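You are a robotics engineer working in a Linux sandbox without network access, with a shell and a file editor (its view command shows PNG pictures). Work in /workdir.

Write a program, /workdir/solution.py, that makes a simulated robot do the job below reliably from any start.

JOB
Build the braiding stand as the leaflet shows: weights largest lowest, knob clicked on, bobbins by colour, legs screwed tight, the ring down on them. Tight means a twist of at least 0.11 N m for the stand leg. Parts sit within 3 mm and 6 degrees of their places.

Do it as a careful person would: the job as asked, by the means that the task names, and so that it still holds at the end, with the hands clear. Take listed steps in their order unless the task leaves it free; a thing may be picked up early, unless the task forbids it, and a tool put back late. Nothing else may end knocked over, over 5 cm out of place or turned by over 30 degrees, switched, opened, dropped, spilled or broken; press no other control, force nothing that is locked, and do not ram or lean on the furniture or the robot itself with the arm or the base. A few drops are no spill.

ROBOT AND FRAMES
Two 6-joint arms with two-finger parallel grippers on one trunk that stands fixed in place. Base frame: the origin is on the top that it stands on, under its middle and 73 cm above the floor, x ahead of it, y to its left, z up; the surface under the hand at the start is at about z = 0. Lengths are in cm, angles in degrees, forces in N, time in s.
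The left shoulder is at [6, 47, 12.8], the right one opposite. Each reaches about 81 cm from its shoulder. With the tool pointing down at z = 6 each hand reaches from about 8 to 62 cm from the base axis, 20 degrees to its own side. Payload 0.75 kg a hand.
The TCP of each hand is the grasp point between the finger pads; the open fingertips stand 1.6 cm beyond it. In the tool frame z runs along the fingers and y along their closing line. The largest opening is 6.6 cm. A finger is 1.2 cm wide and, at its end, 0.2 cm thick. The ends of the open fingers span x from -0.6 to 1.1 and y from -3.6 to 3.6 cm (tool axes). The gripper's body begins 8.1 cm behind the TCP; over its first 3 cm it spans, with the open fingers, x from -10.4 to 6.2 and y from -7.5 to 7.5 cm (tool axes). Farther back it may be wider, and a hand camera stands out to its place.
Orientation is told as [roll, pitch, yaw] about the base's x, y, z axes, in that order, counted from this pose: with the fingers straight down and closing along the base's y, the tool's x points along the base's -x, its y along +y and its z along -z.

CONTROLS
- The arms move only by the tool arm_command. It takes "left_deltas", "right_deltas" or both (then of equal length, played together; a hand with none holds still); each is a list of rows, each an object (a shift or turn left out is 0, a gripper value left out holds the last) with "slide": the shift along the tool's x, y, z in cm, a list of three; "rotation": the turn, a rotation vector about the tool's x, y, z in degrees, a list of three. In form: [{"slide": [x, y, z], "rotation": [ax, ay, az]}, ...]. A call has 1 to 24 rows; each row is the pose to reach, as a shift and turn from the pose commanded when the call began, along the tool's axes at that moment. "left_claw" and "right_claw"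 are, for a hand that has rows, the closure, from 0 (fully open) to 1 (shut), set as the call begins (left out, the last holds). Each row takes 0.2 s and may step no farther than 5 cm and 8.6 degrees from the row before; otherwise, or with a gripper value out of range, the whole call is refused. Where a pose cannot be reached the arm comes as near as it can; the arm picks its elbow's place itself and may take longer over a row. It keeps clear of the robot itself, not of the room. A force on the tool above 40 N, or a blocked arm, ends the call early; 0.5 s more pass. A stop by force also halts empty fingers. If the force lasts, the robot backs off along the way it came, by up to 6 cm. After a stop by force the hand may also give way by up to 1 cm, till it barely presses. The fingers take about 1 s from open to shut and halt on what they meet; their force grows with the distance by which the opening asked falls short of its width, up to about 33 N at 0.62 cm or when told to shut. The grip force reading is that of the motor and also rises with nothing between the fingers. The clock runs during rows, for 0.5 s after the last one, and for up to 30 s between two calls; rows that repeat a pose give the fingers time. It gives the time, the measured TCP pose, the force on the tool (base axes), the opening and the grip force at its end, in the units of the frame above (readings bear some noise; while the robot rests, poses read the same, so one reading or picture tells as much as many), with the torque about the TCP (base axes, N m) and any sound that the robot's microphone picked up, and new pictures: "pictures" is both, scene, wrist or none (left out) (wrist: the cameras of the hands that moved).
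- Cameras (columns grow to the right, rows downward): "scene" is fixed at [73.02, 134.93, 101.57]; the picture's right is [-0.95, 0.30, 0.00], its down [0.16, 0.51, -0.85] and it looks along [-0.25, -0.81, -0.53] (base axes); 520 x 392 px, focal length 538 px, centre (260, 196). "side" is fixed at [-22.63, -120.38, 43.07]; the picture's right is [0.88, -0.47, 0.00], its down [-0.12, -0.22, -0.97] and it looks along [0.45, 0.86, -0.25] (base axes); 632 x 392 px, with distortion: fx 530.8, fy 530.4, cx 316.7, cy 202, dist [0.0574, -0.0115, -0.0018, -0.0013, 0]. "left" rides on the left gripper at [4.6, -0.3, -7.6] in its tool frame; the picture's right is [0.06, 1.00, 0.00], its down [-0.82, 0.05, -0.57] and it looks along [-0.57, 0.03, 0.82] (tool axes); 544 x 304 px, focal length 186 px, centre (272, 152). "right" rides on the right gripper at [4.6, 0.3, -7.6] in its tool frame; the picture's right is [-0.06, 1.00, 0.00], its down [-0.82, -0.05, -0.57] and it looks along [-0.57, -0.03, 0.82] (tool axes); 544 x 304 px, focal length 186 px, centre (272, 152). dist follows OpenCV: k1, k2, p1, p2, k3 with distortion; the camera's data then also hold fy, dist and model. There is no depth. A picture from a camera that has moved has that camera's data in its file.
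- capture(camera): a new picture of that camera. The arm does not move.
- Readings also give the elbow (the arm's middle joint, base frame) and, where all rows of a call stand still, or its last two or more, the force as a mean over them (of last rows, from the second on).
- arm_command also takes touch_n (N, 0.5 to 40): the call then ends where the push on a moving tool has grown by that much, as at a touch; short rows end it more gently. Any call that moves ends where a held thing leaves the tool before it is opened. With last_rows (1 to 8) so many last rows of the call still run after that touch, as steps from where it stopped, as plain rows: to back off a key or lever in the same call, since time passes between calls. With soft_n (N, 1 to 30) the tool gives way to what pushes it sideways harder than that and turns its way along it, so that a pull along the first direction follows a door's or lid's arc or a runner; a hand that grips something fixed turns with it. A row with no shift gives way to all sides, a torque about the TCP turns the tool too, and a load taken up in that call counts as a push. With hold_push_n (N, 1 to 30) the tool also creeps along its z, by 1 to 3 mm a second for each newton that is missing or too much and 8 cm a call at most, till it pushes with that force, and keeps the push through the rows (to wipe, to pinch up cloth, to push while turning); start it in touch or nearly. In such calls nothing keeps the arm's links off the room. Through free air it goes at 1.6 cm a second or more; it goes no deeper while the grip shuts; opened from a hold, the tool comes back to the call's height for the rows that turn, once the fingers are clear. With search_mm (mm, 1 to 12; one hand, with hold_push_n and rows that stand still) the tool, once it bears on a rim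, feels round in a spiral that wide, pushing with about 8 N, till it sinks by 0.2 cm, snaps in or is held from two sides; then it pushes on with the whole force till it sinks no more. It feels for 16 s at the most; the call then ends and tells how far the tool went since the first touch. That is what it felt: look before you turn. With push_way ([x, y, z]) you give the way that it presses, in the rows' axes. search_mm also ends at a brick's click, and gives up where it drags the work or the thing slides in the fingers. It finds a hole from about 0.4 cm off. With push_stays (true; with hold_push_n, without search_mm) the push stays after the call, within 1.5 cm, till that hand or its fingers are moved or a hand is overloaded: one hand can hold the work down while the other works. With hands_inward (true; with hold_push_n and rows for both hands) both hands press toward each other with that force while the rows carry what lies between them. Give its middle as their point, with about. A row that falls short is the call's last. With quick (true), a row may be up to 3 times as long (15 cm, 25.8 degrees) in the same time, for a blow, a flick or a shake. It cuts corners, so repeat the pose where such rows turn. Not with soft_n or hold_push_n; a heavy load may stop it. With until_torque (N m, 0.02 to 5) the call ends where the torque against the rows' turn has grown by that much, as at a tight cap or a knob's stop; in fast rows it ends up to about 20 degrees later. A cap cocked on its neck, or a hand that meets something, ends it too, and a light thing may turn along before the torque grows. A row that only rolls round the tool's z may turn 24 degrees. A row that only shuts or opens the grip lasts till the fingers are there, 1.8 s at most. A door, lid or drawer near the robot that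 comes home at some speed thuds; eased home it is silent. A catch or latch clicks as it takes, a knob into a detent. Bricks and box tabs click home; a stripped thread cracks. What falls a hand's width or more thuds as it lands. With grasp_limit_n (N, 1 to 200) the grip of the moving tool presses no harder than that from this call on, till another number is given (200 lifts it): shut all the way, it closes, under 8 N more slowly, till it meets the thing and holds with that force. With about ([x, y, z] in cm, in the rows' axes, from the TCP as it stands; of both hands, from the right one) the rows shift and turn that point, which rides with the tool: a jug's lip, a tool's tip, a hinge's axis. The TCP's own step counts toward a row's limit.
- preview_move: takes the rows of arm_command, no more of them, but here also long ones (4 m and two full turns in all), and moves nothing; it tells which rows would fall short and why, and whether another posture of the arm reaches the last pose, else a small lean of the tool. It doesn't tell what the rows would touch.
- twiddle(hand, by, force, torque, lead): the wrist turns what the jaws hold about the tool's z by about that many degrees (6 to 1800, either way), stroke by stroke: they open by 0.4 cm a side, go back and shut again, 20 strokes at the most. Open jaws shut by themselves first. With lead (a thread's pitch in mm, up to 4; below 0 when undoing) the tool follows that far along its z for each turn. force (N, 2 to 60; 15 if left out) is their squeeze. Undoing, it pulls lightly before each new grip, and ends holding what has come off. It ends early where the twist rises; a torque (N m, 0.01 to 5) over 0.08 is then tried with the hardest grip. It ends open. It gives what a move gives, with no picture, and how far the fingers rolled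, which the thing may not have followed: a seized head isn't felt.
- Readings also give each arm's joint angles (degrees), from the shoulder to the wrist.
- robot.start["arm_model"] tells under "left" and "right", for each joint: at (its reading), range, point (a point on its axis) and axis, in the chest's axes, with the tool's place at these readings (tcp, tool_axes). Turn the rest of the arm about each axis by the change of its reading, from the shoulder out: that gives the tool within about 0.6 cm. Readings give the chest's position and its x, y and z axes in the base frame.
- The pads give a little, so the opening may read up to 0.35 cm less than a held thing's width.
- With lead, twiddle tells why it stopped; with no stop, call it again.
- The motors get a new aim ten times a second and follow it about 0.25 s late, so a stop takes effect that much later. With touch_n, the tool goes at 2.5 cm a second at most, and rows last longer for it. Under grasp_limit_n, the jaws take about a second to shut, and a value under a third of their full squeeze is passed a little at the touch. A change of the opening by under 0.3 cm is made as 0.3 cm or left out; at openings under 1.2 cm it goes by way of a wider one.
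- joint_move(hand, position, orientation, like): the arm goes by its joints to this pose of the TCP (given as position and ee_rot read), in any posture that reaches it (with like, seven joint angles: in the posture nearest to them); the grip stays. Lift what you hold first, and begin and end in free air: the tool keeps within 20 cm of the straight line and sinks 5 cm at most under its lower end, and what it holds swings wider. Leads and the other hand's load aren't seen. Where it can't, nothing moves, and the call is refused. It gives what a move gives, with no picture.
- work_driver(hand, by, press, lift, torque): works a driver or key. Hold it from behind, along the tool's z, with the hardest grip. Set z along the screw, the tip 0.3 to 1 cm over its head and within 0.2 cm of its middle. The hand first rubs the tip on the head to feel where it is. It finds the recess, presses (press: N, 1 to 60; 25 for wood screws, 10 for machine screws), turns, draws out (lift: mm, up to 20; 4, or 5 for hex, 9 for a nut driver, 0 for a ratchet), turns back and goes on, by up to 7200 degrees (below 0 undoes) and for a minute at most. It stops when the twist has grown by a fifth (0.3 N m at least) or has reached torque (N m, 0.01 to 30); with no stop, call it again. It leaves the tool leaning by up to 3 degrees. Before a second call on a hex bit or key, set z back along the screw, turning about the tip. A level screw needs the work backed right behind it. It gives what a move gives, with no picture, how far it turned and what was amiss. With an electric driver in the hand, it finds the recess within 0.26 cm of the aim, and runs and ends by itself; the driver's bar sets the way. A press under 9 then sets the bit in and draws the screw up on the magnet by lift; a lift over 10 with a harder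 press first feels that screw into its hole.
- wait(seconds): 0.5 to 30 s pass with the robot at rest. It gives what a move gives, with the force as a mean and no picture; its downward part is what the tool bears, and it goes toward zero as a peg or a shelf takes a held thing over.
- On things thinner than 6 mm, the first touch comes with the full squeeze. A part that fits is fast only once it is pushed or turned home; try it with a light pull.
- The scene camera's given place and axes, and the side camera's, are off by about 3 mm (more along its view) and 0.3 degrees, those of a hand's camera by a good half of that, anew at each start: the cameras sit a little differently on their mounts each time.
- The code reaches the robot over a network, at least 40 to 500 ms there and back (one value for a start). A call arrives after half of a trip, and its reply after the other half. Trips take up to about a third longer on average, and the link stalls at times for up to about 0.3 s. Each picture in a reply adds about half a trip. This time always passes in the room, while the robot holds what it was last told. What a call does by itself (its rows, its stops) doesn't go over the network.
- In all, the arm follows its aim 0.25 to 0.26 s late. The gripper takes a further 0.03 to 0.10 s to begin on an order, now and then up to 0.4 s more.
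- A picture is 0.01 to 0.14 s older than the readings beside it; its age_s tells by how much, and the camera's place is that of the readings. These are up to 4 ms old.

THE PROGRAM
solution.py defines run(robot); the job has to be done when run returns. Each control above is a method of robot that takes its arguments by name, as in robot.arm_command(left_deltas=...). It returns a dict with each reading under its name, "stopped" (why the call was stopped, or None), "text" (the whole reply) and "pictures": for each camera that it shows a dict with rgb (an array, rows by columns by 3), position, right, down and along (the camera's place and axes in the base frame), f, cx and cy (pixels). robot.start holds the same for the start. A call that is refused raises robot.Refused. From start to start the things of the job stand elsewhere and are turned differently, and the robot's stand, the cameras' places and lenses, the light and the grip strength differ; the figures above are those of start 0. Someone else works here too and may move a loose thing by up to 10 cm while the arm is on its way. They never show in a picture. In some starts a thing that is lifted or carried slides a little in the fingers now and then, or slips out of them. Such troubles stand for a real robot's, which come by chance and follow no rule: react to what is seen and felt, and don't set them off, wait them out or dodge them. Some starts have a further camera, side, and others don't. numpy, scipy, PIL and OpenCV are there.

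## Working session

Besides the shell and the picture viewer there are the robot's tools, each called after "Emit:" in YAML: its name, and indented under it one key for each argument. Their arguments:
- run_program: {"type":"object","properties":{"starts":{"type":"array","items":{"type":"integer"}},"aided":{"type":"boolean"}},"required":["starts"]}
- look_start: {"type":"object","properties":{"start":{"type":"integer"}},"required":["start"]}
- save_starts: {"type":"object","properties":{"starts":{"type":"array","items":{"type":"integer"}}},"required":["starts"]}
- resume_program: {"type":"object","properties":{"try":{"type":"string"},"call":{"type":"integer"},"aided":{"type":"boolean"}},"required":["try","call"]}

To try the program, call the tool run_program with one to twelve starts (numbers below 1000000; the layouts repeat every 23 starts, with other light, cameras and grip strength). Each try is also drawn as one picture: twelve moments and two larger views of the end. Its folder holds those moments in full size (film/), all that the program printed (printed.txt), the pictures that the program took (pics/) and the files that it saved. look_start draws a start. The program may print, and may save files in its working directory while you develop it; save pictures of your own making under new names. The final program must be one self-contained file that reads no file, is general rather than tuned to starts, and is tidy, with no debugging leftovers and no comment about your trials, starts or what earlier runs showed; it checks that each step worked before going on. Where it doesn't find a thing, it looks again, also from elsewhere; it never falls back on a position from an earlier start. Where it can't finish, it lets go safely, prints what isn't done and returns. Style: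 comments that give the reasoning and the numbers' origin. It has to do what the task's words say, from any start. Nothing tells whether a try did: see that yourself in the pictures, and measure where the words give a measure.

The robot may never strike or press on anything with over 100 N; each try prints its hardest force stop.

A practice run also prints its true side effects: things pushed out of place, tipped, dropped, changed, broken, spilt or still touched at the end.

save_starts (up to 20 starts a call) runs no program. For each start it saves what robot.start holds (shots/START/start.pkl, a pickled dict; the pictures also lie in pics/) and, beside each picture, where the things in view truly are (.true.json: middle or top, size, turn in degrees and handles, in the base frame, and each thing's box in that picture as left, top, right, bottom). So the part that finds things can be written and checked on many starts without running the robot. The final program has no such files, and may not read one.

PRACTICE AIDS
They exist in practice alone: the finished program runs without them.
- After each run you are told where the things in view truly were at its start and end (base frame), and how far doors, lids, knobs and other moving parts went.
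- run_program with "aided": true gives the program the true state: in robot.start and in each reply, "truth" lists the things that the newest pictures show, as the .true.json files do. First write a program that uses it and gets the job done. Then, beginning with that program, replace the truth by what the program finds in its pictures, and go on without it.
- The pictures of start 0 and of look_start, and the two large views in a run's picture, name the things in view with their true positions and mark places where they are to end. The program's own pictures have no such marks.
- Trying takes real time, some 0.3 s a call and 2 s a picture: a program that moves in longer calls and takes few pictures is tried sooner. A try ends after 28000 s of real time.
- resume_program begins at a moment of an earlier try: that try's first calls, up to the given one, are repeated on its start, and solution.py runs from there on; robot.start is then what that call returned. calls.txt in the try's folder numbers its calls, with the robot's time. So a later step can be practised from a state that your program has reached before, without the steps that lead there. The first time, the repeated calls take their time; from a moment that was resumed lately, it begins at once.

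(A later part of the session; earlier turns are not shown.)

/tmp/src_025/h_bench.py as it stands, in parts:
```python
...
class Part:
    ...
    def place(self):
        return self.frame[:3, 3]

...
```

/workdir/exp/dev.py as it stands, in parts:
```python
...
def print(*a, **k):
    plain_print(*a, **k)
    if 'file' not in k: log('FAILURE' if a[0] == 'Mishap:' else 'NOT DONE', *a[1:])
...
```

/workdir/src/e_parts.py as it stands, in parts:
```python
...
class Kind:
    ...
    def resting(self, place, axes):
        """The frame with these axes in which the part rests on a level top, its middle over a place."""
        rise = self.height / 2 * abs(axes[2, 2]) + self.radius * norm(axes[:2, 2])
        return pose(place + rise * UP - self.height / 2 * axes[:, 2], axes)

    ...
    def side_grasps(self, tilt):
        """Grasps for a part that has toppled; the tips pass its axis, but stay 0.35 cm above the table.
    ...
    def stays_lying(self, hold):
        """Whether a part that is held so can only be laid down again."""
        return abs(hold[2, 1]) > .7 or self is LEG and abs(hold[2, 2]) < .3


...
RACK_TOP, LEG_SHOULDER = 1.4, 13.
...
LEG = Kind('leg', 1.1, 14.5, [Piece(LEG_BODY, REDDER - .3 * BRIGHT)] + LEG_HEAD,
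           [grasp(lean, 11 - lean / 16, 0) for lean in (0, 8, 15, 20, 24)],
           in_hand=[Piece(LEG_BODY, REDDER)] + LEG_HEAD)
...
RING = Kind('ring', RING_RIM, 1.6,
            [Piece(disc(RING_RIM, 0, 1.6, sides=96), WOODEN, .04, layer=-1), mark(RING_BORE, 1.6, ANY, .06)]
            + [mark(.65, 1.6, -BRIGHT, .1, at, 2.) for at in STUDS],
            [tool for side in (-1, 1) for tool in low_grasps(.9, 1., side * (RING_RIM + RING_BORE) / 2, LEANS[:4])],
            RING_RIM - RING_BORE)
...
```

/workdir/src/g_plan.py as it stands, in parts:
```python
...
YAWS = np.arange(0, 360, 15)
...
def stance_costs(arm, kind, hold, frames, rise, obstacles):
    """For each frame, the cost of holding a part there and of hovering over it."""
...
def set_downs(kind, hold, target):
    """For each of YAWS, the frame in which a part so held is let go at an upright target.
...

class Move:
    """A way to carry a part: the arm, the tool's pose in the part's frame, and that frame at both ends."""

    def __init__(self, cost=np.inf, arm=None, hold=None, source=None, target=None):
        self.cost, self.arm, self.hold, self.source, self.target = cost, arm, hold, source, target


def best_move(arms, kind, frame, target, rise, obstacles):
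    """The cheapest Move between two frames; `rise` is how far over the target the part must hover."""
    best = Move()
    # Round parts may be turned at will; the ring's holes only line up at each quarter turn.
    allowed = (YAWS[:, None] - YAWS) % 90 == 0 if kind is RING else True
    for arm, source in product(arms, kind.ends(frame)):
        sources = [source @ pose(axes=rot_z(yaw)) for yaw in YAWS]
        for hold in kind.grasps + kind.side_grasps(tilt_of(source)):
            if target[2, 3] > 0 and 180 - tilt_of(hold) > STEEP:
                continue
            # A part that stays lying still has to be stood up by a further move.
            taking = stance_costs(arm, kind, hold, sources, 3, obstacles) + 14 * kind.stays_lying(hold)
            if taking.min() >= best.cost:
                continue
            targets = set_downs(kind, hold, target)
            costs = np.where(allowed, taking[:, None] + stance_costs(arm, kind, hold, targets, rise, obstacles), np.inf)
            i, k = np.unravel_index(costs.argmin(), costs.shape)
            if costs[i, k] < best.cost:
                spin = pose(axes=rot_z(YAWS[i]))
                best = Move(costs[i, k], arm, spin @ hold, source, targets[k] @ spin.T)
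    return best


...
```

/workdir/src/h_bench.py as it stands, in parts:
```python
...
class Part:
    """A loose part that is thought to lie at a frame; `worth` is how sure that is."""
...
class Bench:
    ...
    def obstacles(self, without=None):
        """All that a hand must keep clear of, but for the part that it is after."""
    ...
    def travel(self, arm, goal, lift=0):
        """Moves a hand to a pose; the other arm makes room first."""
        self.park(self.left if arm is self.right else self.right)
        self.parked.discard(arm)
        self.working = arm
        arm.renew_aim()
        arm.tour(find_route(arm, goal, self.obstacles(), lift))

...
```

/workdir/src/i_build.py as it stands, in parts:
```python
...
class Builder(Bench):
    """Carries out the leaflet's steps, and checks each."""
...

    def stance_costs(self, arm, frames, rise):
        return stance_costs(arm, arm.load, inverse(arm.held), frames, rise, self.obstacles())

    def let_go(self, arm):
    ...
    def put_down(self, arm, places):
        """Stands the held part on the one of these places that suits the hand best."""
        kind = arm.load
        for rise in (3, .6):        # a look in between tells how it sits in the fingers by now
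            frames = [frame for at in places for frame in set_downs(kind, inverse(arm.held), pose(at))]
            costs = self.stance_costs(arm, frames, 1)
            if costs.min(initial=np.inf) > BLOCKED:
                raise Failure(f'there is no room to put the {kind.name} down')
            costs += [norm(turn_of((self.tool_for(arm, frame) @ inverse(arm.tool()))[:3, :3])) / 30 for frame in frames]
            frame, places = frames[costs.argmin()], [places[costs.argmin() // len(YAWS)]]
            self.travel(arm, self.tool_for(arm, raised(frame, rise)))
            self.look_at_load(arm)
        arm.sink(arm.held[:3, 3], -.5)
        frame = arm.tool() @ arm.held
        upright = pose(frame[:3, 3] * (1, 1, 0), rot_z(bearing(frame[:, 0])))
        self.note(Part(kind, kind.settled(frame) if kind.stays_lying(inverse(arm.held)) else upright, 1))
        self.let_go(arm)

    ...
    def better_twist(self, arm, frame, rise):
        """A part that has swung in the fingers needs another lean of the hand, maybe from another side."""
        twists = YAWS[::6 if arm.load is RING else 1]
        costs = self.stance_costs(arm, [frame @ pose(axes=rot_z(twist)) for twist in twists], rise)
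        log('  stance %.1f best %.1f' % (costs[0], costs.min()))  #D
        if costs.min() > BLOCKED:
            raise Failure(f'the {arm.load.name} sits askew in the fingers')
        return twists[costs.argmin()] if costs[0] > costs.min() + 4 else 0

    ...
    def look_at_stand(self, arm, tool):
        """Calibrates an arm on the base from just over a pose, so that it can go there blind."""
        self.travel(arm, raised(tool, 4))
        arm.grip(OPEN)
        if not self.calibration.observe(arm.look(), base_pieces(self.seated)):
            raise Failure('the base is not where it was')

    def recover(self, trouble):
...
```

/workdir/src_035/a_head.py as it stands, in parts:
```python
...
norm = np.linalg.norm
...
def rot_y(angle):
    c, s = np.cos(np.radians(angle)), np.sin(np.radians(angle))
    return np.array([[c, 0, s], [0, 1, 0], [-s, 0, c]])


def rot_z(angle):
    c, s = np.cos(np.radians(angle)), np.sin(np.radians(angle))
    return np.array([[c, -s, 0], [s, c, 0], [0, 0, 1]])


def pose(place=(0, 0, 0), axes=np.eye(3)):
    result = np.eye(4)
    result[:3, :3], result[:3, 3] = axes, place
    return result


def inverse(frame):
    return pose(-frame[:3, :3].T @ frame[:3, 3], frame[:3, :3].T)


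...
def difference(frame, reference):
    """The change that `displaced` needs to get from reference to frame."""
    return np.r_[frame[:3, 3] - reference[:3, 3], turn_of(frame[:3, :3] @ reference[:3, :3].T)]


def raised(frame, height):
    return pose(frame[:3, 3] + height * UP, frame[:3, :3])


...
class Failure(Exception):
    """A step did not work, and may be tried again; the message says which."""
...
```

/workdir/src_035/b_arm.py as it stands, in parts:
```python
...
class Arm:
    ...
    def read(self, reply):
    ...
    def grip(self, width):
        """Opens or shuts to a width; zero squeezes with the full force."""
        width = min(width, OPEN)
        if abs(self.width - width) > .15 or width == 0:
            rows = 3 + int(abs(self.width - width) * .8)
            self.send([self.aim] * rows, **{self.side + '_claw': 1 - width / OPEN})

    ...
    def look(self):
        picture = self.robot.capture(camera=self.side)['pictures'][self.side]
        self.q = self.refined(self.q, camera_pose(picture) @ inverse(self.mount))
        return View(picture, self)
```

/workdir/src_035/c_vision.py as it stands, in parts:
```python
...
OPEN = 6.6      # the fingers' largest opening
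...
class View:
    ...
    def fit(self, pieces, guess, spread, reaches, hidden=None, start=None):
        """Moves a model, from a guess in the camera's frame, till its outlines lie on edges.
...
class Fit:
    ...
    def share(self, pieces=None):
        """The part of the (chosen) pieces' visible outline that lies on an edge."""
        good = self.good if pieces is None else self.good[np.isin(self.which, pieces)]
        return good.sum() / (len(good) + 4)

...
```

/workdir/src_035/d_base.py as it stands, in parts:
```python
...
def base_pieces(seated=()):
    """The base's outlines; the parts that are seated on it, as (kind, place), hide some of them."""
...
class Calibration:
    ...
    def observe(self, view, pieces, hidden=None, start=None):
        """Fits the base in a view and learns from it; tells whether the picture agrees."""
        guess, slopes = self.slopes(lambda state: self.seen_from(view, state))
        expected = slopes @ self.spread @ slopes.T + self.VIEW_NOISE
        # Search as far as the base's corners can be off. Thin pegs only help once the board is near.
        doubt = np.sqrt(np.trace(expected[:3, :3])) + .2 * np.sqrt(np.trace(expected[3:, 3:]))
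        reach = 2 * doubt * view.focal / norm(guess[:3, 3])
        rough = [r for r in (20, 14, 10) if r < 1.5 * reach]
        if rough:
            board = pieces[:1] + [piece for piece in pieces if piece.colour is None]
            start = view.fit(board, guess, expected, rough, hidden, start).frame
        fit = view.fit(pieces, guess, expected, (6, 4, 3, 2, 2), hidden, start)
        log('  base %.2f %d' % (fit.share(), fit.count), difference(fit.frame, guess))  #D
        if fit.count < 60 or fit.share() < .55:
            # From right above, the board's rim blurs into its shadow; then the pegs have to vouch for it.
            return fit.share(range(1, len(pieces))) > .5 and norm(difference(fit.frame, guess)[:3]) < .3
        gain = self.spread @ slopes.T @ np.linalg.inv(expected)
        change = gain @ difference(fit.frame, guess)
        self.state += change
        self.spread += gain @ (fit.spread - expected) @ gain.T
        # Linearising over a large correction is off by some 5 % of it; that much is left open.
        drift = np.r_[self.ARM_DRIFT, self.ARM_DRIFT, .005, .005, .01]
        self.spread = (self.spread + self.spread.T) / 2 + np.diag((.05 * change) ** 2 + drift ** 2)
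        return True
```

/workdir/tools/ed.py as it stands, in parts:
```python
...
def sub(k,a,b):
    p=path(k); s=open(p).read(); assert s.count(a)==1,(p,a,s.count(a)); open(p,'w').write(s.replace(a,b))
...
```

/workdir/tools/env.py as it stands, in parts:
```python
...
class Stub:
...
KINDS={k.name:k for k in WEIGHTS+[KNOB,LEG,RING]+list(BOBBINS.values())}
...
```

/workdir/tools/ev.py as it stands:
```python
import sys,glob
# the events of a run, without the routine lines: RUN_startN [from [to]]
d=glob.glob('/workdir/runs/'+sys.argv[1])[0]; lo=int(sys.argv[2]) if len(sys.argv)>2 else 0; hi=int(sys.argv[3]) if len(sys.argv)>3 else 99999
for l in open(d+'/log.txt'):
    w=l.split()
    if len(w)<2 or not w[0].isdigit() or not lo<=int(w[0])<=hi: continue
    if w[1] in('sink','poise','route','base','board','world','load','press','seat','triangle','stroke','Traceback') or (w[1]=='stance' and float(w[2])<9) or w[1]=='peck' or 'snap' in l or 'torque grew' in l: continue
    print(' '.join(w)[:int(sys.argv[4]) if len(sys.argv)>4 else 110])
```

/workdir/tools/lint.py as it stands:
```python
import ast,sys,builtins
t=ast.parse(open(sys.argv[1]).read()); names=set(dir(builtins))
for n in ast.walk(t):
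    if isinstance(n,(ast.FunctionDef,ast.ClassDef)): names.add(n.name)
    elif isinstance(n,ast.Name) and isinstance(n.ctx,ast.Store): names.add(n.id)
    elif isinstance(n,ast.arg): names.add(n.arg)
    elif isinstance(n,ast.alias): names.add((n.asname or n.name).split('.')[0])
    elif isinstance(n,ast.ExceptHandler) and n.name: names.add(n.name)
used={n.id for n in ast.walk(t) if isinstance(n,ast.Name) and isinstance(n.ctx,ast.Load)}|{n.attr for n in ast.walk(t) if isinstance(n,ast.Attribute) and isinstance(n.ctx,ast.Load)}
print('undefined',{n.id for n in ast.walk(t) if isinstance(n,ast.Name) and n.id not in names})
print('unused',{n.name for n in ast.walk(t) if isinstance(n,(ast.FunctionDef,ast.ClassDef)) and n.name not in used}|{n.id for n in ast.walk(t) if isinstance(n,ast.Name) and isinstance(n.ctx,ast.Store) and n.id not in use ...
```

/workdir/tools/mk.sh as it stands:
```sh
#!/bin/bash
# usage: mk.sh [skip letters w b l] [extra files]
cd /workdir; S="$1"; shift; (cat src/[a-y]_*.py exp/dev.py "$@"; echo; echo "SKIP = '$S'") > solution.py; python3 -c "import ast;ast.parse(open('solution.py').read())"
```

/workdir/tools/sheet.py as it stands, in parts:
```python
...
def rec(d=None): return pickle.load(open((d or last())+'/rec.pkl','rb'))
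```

```bash
cd /workdir; grep -B4 "FAILURE the base is not" runs/03[0-8]_start*/log.txt | grep -v "038_start20\|038_start18.*:\? 9[0-9][0-9]" | cut -c1-200 | head -60; echo; grep -n "base" runs/038_start18/log.txt | tail -8
```

```text
runs/030_start72/log.txt- 403   base 0.37 75 [ 0.1   0.08 -0.07  0.02  0.01  0.06]
runs/030_start72/log.txt- 403   stance 0.7 best 0.7
runs/030_start72/log.txt- 405   load 0.73 210 [-0.    0.01  0.   -0.08  0.03 -0.  ] 2.92
runs/030_start72/log.txt- 405   base 0.35 73 [ 0.09  0.08 -0.08  0.03  0.02  0.07]
runs/030_start72/log.txt: 405 FAILURE the base is not where it was
--
runs/030_start73/log.txt- 394   base 0.37 68 [ 0.01  0.09  0.01  0.02  0.03 -0.02]
runs/030_start73/log.txt- 394   stance 0.3 best 0.3
runs/030_start73/log.txt- 396   load 0.70 202 [ 0.    0.01  0.01 -0.07  0.07 -0.  ] 2.83
runs/030_start73/log.txt- 396   base 0.31 58 [ 0.02  0.09  0.03  0.01  0.03 -0.01]
runs/030_start73/log.txt: 396 FAILURE the base is not where it was
--
runs/030_start76/log.txt- 375   base 0.34 65 [ 0.04  0.03 -0.04 -0.01 -0.02  0.05]
runs/030_start76/log.txt- 375   stance 1.2 best 1.2
runs/030_start76/log.txt- 377   load 0.85 232 [ 0.    0.    0.01 -0.06  0.06  0.  ] 2.77
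runs/030_start76/log.txt- 377   base 0.33 65 [ 0.05 -0.01 -0.04 -0.01 -0.01  0.03]
runs/030_start76/log.txt: 377 FAILURE the base is not where it was
--
runs/030_start79/log.txt- 398   base 0.38 72 [-0.02 -0.04  0.01 -0.03 -0.1   0.06]
runs/030_start79/log.txt- 398   stance 0.7 best 0.7
runs/030_start79/log.txt- 400   load 0.77 225 [-0.    0.    0.   -0.04 -0.06  0.  ] 2.8
runs/030_start79/log.txt- 400   base 0.35 69 [ 0.04 -0.05  0.02 -0.03 -0.01 -0.06]
runs/030_start79/log.txt: 400 FAILURE the base is not where it was
--
runs/030_start79/log.txt- 405   base 0.58 104 [ 0.16 -0.03  0.05 -0.01  0.06 -0.16]
runs/030_start79/log.txt- 405   stance 0.8 best 0.8
runs/030_start79/log.txt- 407   load 0.79 228 [-0.   -0.01 -0.02  0.17 -0.03 -0.  ] 2.8
runs/030_start79/log.txt- 407   base 0.52 98 [ 0.06 -0.04  0.02  0.01  0.12 -0.14]
runs/030_start79/log.txt: 407 FAILURE the base is not where it was
--
runs/031_start83/log.txt- 422   base 0.24 28 [-0.04  0.03 -0.01 -0.03 -0.08 -0.03]
runs/031_start83/log.txt- 422   stance 1.5 best 1.5
runs/031_start83/log.txt- 424   load 0.76 230 [-0.   -0.01  0.    0.21 -0.06  0.  ] 3.02
runs/031_start83/log.txt- 424   base 0.26 22 [-0.03  0.1   0.02 -0.06 -0.14 -0.06]
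runs/031_start83/log.txt: 424 FAILURE the base is not where it was
--
runs/032_start110/log.txt- 431   base 0.53 93 [ 0.18 -0.02 -0.08 -0.02  0.24 -0.06]
runs/032_start110/log.txt- 431   stance 1.8 best 1.8
runs/032_start110/log.txt- 433   load 0.84 261 [-0.05  0.01  0.05 -0.17 -0.49  0.  ] 3.02
runs/032_start110/log.txt- 433   base 0.54 91 [ 0.15 -0.02 -0.05  0.    0.21 -0.06]
runs/032_start110/log.txt: 433 FAILURE the base is not where it was
--
runs/038_start18/log.txt- 406   base 0.28 23 [-0.03  0.05  0.02 -0.02 -0.03  0.01]
runs/038_start18/log.txt- 406   stance 1.5 best 1.5
runs/038_start18/log.txt- 408   load 0.95 289 [-0.   -0.    0.    0.07 -0.06 -0.  ] 3.0
runs/038_start18/log.txt- 408   base 0.32 26 [-0.03  0.04  0.01 -0.02 -0.02 -0.  ]
runs/038_start18/log.txt: 408 FAILURE the base is not where it was
--
runs/038_start18/log.txt- 888  move 0.6 relay 0.6 [43.53  9.59 -0.01] 10
runs/038_start18/log.txt- 888   left lean 8 [-39.81  33.59  77.64  -3.24  70.62 -53.58] [-64.71  24.44  66.48   4.1   83.85 -55.92]
runs/038_start18/log.txt- 888   route 0.0 1
runs/038_start18/log.txt- 890   base 0.57 44 [ 0.02 -0.01 -0.01 -0.    0.03 -0.02]
runs/038_start18/log.txt: 890 FAILURE the base is not where it was
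--
runs/038_start18/log.txt- 895  move 0.6 relay 0.6 [43.53  9.59 -0.01] 10
runs/038_start18/log.txt- 895   left lean 8 [-39.81  33.59  77.64  -3.24  70.62 -53.58] [-64.7   24.43  66.49   4.1   83.84 -55.89]
runs/038_start18/log.txt- 895   route 0.0 1
runs/038_start18/log.txt- 897   base 0.54 43 [ 0.01 -0.02  0.    0.01  0.    0.02]
runs/038_start18/log.txt: 897 FAILURE the base is not where it was
--

927: 966   base 0.25 32 [-1.82  2.53  2.54 -0.    0.17 -0.17]
930: 968   base 0.80 110 [-0.01  0.02  0.02 -0.   -0.01  0.  ]
934: 970   base 0.53 41 [ 0.03 -0.03  0.    0.    0.01  0.02]
935: 970 FAILURE the base is not where it was
938: 973   base 0.28 36 [-1.86  2.6   2.58 -0.    0.16 -0.16]
941: 975   base 0.80 111 [-0.01 -0.01 -0.01  0.    0.02 -0.02]
956:<run_path>.GivenUp: the base is not where it was
958: 975 NOT DONE the base is not where it was
```

```bash
cd /workdir; python3 tools/ev.py 038_start12 700 1100 | cut -c1-200 | head -120
```

```text
701 grip 2.05 [-0.17 0. -0.08 -0. -0.84 0. ]
703 DROP leg 0.00 [24.04 20.96 17.24]
703 FAILURE dropped on purpose
729 stray [31.34 21.22 0.63] 0.84 332 87
729 stray [32.9 21.35 0.62] 0.98 338 88
729 move inf relay 18.1 [32.9 21.35 0.62] 90
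729 left lean 90 [-44.09 14.67 112.42 1.15 54.32 -47.89] [-75.83 -5.62 141.45 1.15 45.6 -0.21]
731 close leg 0.91 531 [33.03 21.33 1.51] 90
738 grip 2.08 [ 0.03 0. 0.02 0. -0.44 0. ]
750 move inf relay 17.2 [11.88 24.41 -0.21] 90
750 left lean 90 [-75.85 -5.99 142.43 1.15 44.99 -75.35] [-83.93 12.45 117.32 1.15 51.65 6.69]
753 close leg 0.96 353 [11.65 24.62 -0.2 ] 90
760 grip 2.05 [ 0.06 0. 0.03 0. -0.72 0. ]
773 move inf relay 17.2 [10.01 12.2 -0.19] 90
773 left lean 90 [-83.87 12.39 117.87 1.15 51.15 -83.77] [-80.59 -6.36 142.27 1.15 45.52 -4.96]
776 close leg 0.96 362 [10.2 11.94 -0.21] 90
784 grip 2.08 [ 0.05 0. -0.07 0. 0.61 0. ]
795 move inf relay 17.2 [ 9.89 24.45 -0.29] 90
795 left lean 90 [-80.66 -6.64 143.37 1.15 44.7 -79.87] [-83.93 12.45 117.32 1.15 51.65 6.69]
798 close leg 0.96 362 [ 9.91 24.43 -0.22] 90
804 grip 2.08 [-0.07 0. 0.2 0. -0.46 0. ]
816 move inf relay 17.2 [10.04 12.12 -0.25] 90
816 left lean 90 [-83.84 12.59 117.73 1.15 51.1 -83.58] [-80.59 -6.36 142.27 1.15 45.52 -4.96]
819 close leg 0.96 358 [ 9.92 12.08 -0.25] 90
828 grip 2.08 [ 0.02 0. 0.15 0. -0.32 0. ]
840 move inf relay 17.2 [ 9.87 24.45 -0.39] 90
840 left lean 90 [-80.72 -6.46 143.47 1.15 44.42 -80.24] [-83.93 12.45 117.32 1.15 51.65 6.69]
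843 close leg 0.96 358 [ 9.76 24.32 -0.22] 90
849 grip 2.08 [ 0.01 0. 0.11 0. -0.43 0. ]
861 move inf relay 17.2 [10.03 12.25 -0.2 ] 90
861 left lean 90 [-83.84 12.34 117.99 1.15 51.08 -83.75] [-80.59 -6.36 142.27 1.15 45.52 -4.96]
864 close leg 0.96 358 [ 9.94 12.09 -0.22] 90
871 grip 2.05 [ 0.06 0. -0.07 0. -0.49 0. ]
883 move inf relay 17.2 [ 9.9 24.46 -0.26] 90
883 left lean 90 [-80.62 -6.71 143.38 1.15 44.75 -79.52] [-83.93 12.45 117.32 1.15 51.65 6.69]
886 close leg 0.96 358 [ 9.72 24.35 -0.18] 90
893 grip 2.08 [ 0.07 0. 0.01 0. -0.78 0. ]
906 move inf relay 17.2 [ 9.9 12.24 -0.23] 90
906 left lean 90 [-84.05 12.36 118.02 1.15 51.04 -83.41] [-80.59 -6.36 142.27 1.15 45.52 -4.96]
909 close leg 0.96 364 [10.02 12.22 -0.23] 90
916 grip 2.08 [-0.07 0. -0.09 0. 0.07 0. ]
927 move inf relay 17.2 [10.03 24.53 -0.2 ] 90
927 left lean 90 [-80.28 -6.89 143.41 1.15 44.91 -79.62] [-83.93 12.45 117.32 1.15 51.65 6.69]
930 close leg 0.96 356 [ 9.93 24.47 -0.19] 90
938 grip 2.08 [ 0.19 0. -0.07 0. -0.49 0. ]
950 move inf relay 17.2 [10.1 12.29 -0.21] 90
950 left lean 90 [-83.72 12.3 118.06 1.15 51.05 -83.82] [-80.59 -6.36 142.27 1.15 45.52 -4.96]
953 close leg 0.96 363 [10.04 12.24 -0.22] 90
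960 grip 2.08 [-0.08 0. 0.1 0. -0.14 0. ]
972 move inf relay 17.2 [ 9.84 24.44 -0.35] 90
972 left lean 90 [-80.8 -6.53 143.43 1.15 44.54 -80.21] [-83.93 12.45 117.32 1.15 51.65 6.69]
975 close leg 0.96 362 [ 9.75 24.2 -0.17] 90
982 grip 2.05 [ 0.02 0. -0.08 0. -0.26 0. ]
994 move inf relay 17.2 [10.18 12.17 -0.16] 90
994 left lean 90 [-83.61 12.44 117.75 1.15 51.23 -83.34] [-80.59 -6.36 142.27 1.15 45.52 -4.96]
997 close leg 0.96 353 [10.25 11.95 -0.22] 90
1004 grip 2.08 [ 0.1 0. -0.06 0. -0.31 0. ]
1015 NOT DONE dropped on purpose
1015 NOT DONE leg, ring
1016 DONE
1016 real 1364 cpu 437
```

```bash
cd /workdir; cat exp/drop4.py; cat tools/t75.py | head -60
```

```text
# ---- development: deliberate drops on the way, to practise the recovery
plain_take, plain_install, plain_build = Builder.take, Builder.install, Builder.build
def noted_install(self, kind, seat, top):
    self.dropping = self.rng.random() < (.7 if kind is RING else .3 if kind is LEG else 0)
    self.goal = (seat, top)
    return plain_install(self, kind, seat, top)
def dropping_take(self, part, move):
    if not plain_take(self, part, move): return False
    if part.kind is LEG and not part.stands: FORCE[0] = False
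    if not self.dropping: return True
    FORCE[0] = part.kind is LEG and self.rng.random() < .6
    self.dropping = False; arm, rng, kind = move.arm, self.rng, part.kind
    r = rng.random(); frac = 0 if r < .2 else rng.uniform(.05, .6)
    seat, top = self.goal
    goal = raised(move.target, top + 2 - seat[2]) @ move.hold
    stops = [arm.q] + find_route(arm, goal, self.obstacles(), 0)
    fine = np.vstack([np.linspace(a, b, 30) for a, b in zip(stops, stops[1:])])
    xy = np.array([arm.chain(q)[0][:2, 3] for q in fine]); s = np.r_[0, np.cumsum(norm(np.diff(xy, axis=0), axis=1))]
    at = lambda d: fine[min(len(fine) - 1, np.searchsorted(s, d))]
    if frac: arm.tour([at(s[-1] * frac * t) for t in (.1, .3, .5, .7, 1)])
    if frac == 1:
        self.look_at_load(arm); arm.straight(self.tool_for(arm, raised(move.target, top + .5 - seat[2])))
    aims = [arm.aim] * 4 if frac == 1 else [at(s[-1] * frac + 2.5 * k) + arm.middle for k in (1, 2, 3, 3)] if frac else [q + arm.middle for q in plumb_line(arm, arm.tool(), (.5, 1, 1.5, 1.5))]
    with suppress(Failure): arm.send(aims, **{arm.side + '_claw': max(0, 1 - (kind.width + .7) / OPEN)})
    log('DROP', kind.name, '%.2f' % frac, arm.tool()[:3, 3])
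    arm.reply['stopped'] = 'the held thing left the tool'
    raise Failure('dropped on purpose')
def seeded_build(self):
    global KIT
    self.rng = np.random.default_rng(int(abs(self.left.q[0] * 100 + self.right.q[0] * 1000)))
    if 'w' in SKIP: KIT = KIT[5:]; self.click_knob = lambda: None
    if 'b' in SKIP: KIT = [k for k in KIT if k not in BOBBINS.values()]
    plain_build(self)
Builder.take, Builder.install, Builder.build = dropping_take, noted_install, seeded_build

FORCE = [False]
plain_side = Kind.side_grasps
Kind.side_grasps = lambda self, tilt: [g for g in plain_side(self, tilt) if not (FORCE[0] and self is LEG and abs(tilt - 90) < 25) or self.stays_lying(g)]
exec(open('/workdir/tools/env.py').read())
ims=[]
def log(*a): print(*a)
for d,ks in (('036_start10',(114,116,125)),('032_start108',(705,707)),('034_start121',(648,))):
  for v,C,seated in shots_of('runs/'+d):
    if v.i in ks:
        old=v.arm.held.copy(); Builder.measure_hold(None,v); back=inverse(v.arm.lens())
        o=draw(v,back@old,LEG.in_hand,s=2,col=(255,0,0)); o=draw(v,back@v.arm.held,LEG.in_hand,s=2,o=o,col=(0,255,0)); ims.append(o[:,400:700,::-1])
cv2.imwrite('view/a.png',np.hstack(ims))
```

View /workdir/runs/038_start12/s0729_world.jpg

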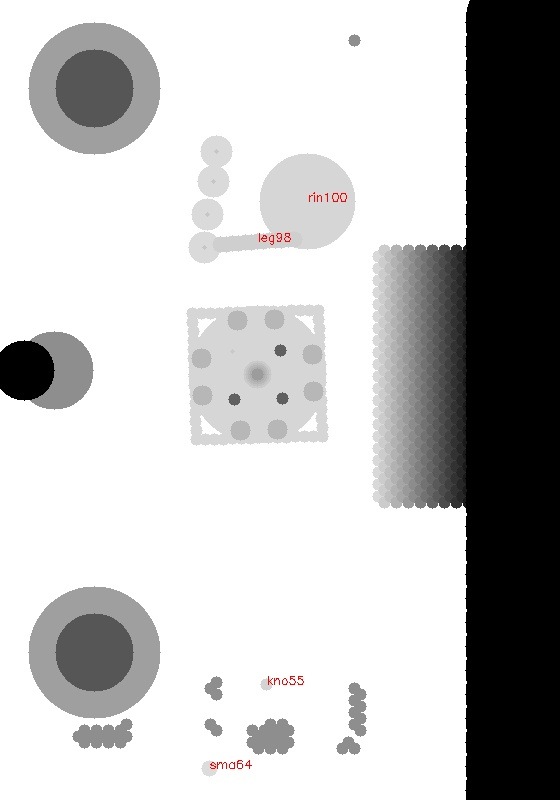

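```bash
cd /workdir; cat > tools/t76.py <<'E'
exec(open('/workdir/tools/env.py').read())
d='runs/038_start12'; r=rec(d); B=Builder(Stub(r['start']))
k=max(i for i in r['states'] if i<=760); st=r['states'][k]; B.calibration.state[:]=st['state']; B.seated=[(KINDS[a],b) for a,b in st['seated']]; B.ceiling=None
B.room=np.array([(x,y,1,10) for x in (53,56) for y in range(-22,22,2)]+[(78,y,10,60) for y in range(-70,60,4)])
B.rack=[(25,y,*size) for y in (21,26,31,36) for size in ((2.8, RACK_TOP), (.4, RACK_TOP + 2.5))]
B.loose=[Part(RING,pose((41,28,0)),1)]
ob=B.obstacles(); arm=B.left
for at in ((10,24),(10,12),(14,30),(44,14),(30,-26)):
  for arm in B.arms:
    fr=[LEG.resting(np.array([*at,0.]),rot_z(y)@rot_y(90)) for y in YAWS]
    print(at,arm.side,stance_costs(arm,LEG,LEG.side_grasps(90)[0],fr,3,ob).round(0))
    h=LEG.side_grasps(90)[0]
    print('   stand',stance_costs(arm,LEG,h,set_downs(LEG,h,pose((*at,0))),1,ob).round(0))
E
python3 tools/t76.py
```

```text
(10, 24) left [30. 29. 21.  8.  7. inf inf inf inf 20.  7.  7.  7.  7.  7.  7.  7.  7.  7.  7.  7.  7. 19. 21.]
   stand [ 7.  8.  8.  8.  8. inf inf inf inf  8.  8.  8.  8.  7.  7.  7.  7. inf inf inf inf  7.  7.  7.]
(10, 24) right [inf inf inf inf inf inf inf inf inf inf inf inf inf inf inf inf 12.  9. inf  9. inf inf inf inf]
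   stand [inf inf inf inf  7.  7.  7.  7.  9. inf inf inf inf inf inf inf inf inf inf inf inf inf inf inf]
(10, 12) left [ 38.  15.  20.  19.   7.   8.  inf  inf   7.   7.   7.  10.  52.  33. 166. 210. 197.  65.  52.  29.   7.  53.  54.  36.]
   stand [ 12.  42. 131. 133.  44.  13.  inf  inf   8.   8.   8.   7.   7.   7.   7.   7.   7.   7.  inf  inf   7.   7.   7.  10.]
(10, 12) right [ inf  inf  inf  inf  inf  inf  inf  inf  inf  inf  inf  inf  inf  33. 166. 211. 198.  67.  54.  30.   7.  54.  54.  37.]
   stand [ inf  42. 130. 132.  43.  14.  inf  12.   7.   7.   7.   9.  inf  inf  inf  inf  inf  inf  inf  inf  inf  inf  inf  inf]
(14, 30) left [  8.  22.  22.  45. 102.  inf  inf  inf  inf  inf  inf 106.  72.  16.   7.   7.   7.   7.   7.   7.  10.  20.  24.   9.]
   stand [ 8.  8.  8.  8.  8.  8. inf inf inf inf inf  8.  8.  8.  8.  7.  8. inf inf inf inf inf inf  9.]
(14, 30) right [inf inf inf inf inf inf inf inf inf inf inf inf inf inf inf inf inf inf inf inf inf inf inf inf]
   stand [inf inf inf inf inf inf inf inf inf inf inf inf inf inf inf inf inf inf inf inf inf inf inf inf]
(44, 14) left [inf 59. 61. 50. 47. 40. 27. 26. 27. inf inf 10. 35. 63. 74. 60. 60. 62. inf inf inf inf inf inf]
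   stand [ 7.  8.  8. 52. 30. inf inf inf inf inf inf inf inf inf 48. 29.  9.  8.  7.  7.  8. inf inf  7.]
(44, 14) right [inf inf inf inf inf inf inf inf inf inf inf inf inf inf inf 64. inf 65. inf inf inf inf inf inf]
   stand [inf inf  9. 52. 30. 12. 10. inf inf inf inf inf inf inf inf inf inf inf inf inf inf inf inf inf]
(30, -26) left [inf inf inf inf inf inf inf inf inf inf inf inf inf inf inf inf inf inf inf inf inf inf inf inf]
   stand [inf inf inf inf inf inf inf inf inf inf inf inf inf inf inf inf inf inf inf inf inf inf inf inf]
(30, -26) right [ 7.  7.  7.  7. 59. 60. 57. 41. 38.  7.  7.  7.  7.  7. inf inf  8.  7.  7.  7.  7.  7.  7.  7.]
   stand [ 7.  7. inf inf  7.  7.  7.  7.  7.  7.  8.  8.  8. inf inf inf  8.  8.  8.  7.  7.  7.  7.  7.]
```

```bash
cd /workdir; cat tools/ed.py; cat > /tmp/e.py <<'E'
exec(open('/workdir/tools/ed.py').read())
sub('g','''class Move:
''','''def set_down_costs(arm, kind, hold, frames, rise, obstacles):
    """Like `stance_costs`; a part that stays lying also has to lie so that the hand can then stand it up."""
    costs = stance_costs(arm, kind, hold, frames, rise, obstacles)
    if kind.stays_lying(hold):
        costs += stance_costs(arm, kind, kind.side_grasps(90)[0], map(kind.settled, frames), 3, obstacles)
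    return costs


class Move:
''')
sub('g','''            costs = np.where(allowed, taking[:, None] + stance_costs(arm, kind, hold, targets, rise, obstacles), np.inf)
''','''            leaving = set_down_costs(arm, kind, hold, targets, rise, obstacles)
            costs = np.where(allowed, taking[:, None] + leaving, np.inf)
''')
sub('i','''    def stance_costs(self, arm, frames, rise):
        return stance_costs(arm, arm.load, inverse(arm.held), frames, rise, self.obstacles())
''','''    def set_down_costs(self, arm, frames, rise):
        return set_down_costs(arm, arm.load, inverse(arm.held), frames, rise, self.obstacles())
''')
sub('i','costs = self.stance_costs(arm, frames, 1)','costs = self.set_down_costs(arm, frames, 1)')
sub('i','costs = self.stance_costs(arm, [frame','costs = self.set_down_costs(arm, [frame')
sub('d','''            # From right above, the board's rim blurs into its shadow; then the pegs have to vouch for it.
            return fit.share(range(1, len(pieces))) > .5 and norm(difference(fit.frame, guess)[:3]) < .3
''','''            # Too little to learn from, as from right above, where the board's rim blurs into its shadow.
            # What there is of the rim, or else the pegs, can still vouch for the base's place.
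            agreeing = max(fit.share(), fit.share(range(1, len(pieces))))
            return agreeing > .5 and norm(difference(fit.frame, guess)[:3]) < .3
''')
sub('i','''        self.travel(arm, raised(tool, 4))
        arm.grip(OPEN)
        if not self.calibration.observe(arm.look(), base_pieces(self.seated)):
            raise Failure('the base is not where it was')
''','''        for height in (4, 8, 12):
            self.travel(arm, raised(tool, height))
            arm.grip(OPEN)
            if self.calibration.observe(arm.look(), base_pieces(self.seated)):
                return
        raise Failure('the base is not where it was')
''')
E
python3 /tmp/e.py; grep -n "stance_costs" src/*.py | cut -c1-140
```

```text
def path(k): 
    import glob; return glob.glob('/workdir/src/%s_*.py'%k)[0]
def sub(k,a,b):
    p=path(k); s=open(p).read(); assert s.count(a)==1,(p,a,s.count(a)); open(p,'w').write(s.replace(a,b))
def between(k,a,b,new):
    p=path(k); s=open(p).read(); assert s.count(a)==1,(p,a,s.count(a)); i=s.index(a); j=s.index(b,i+1) if b else len(s); open(p,'w').write(s[:i]+new+s[j:])
src/g_plan.py:41:def stance_costs(arm, kind, hold, frames, rise, obstacles):
src/g_plan.py:68:    """Like `stance_costs`; a part that stays lying also has to lie so that the hand can then stand it up."""
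src/g_plan.py:69:    costs = stance_costs(arm, kind, hold, frames, rise, obstacles)
src/g_plan.py:71:        costs += stance_costs(arm, kind, kind.side_grasps(90)[0], map(kind.settled, frames), 3, obstacles)
src/g_plan.py:93:            taking = stance_costs(arm, kind, hold, sources, 3, obstacles) + 14 * kind.stays_lying(hold)
```

```bash
cd /workdir; cat tools/final.sh; tools/final.sh; tools/mk.sh '' exp/drop4.py
```

```text
#!/bin/bash
# builds the final solution.py: the sources without their debug lines
cd /workdir; cat src/[a-y]_*.py | grep -v '#D$' | python3 -c "
import sys,re
s=sys.stdin.read()
s=re.sub(r'\n{4,}','\n\n\n',s).rstrip()+'\n'
open('solution.py','w').write(s)"
python3 tools/lint.py solution.py; awk 'length>120{n++}END{print n" lines over 120"}' solution.py; wc -l solution.py
undefined set()
unused {'__init__', '_', 'run'}
1 lines over 120
2152 solution.py
```

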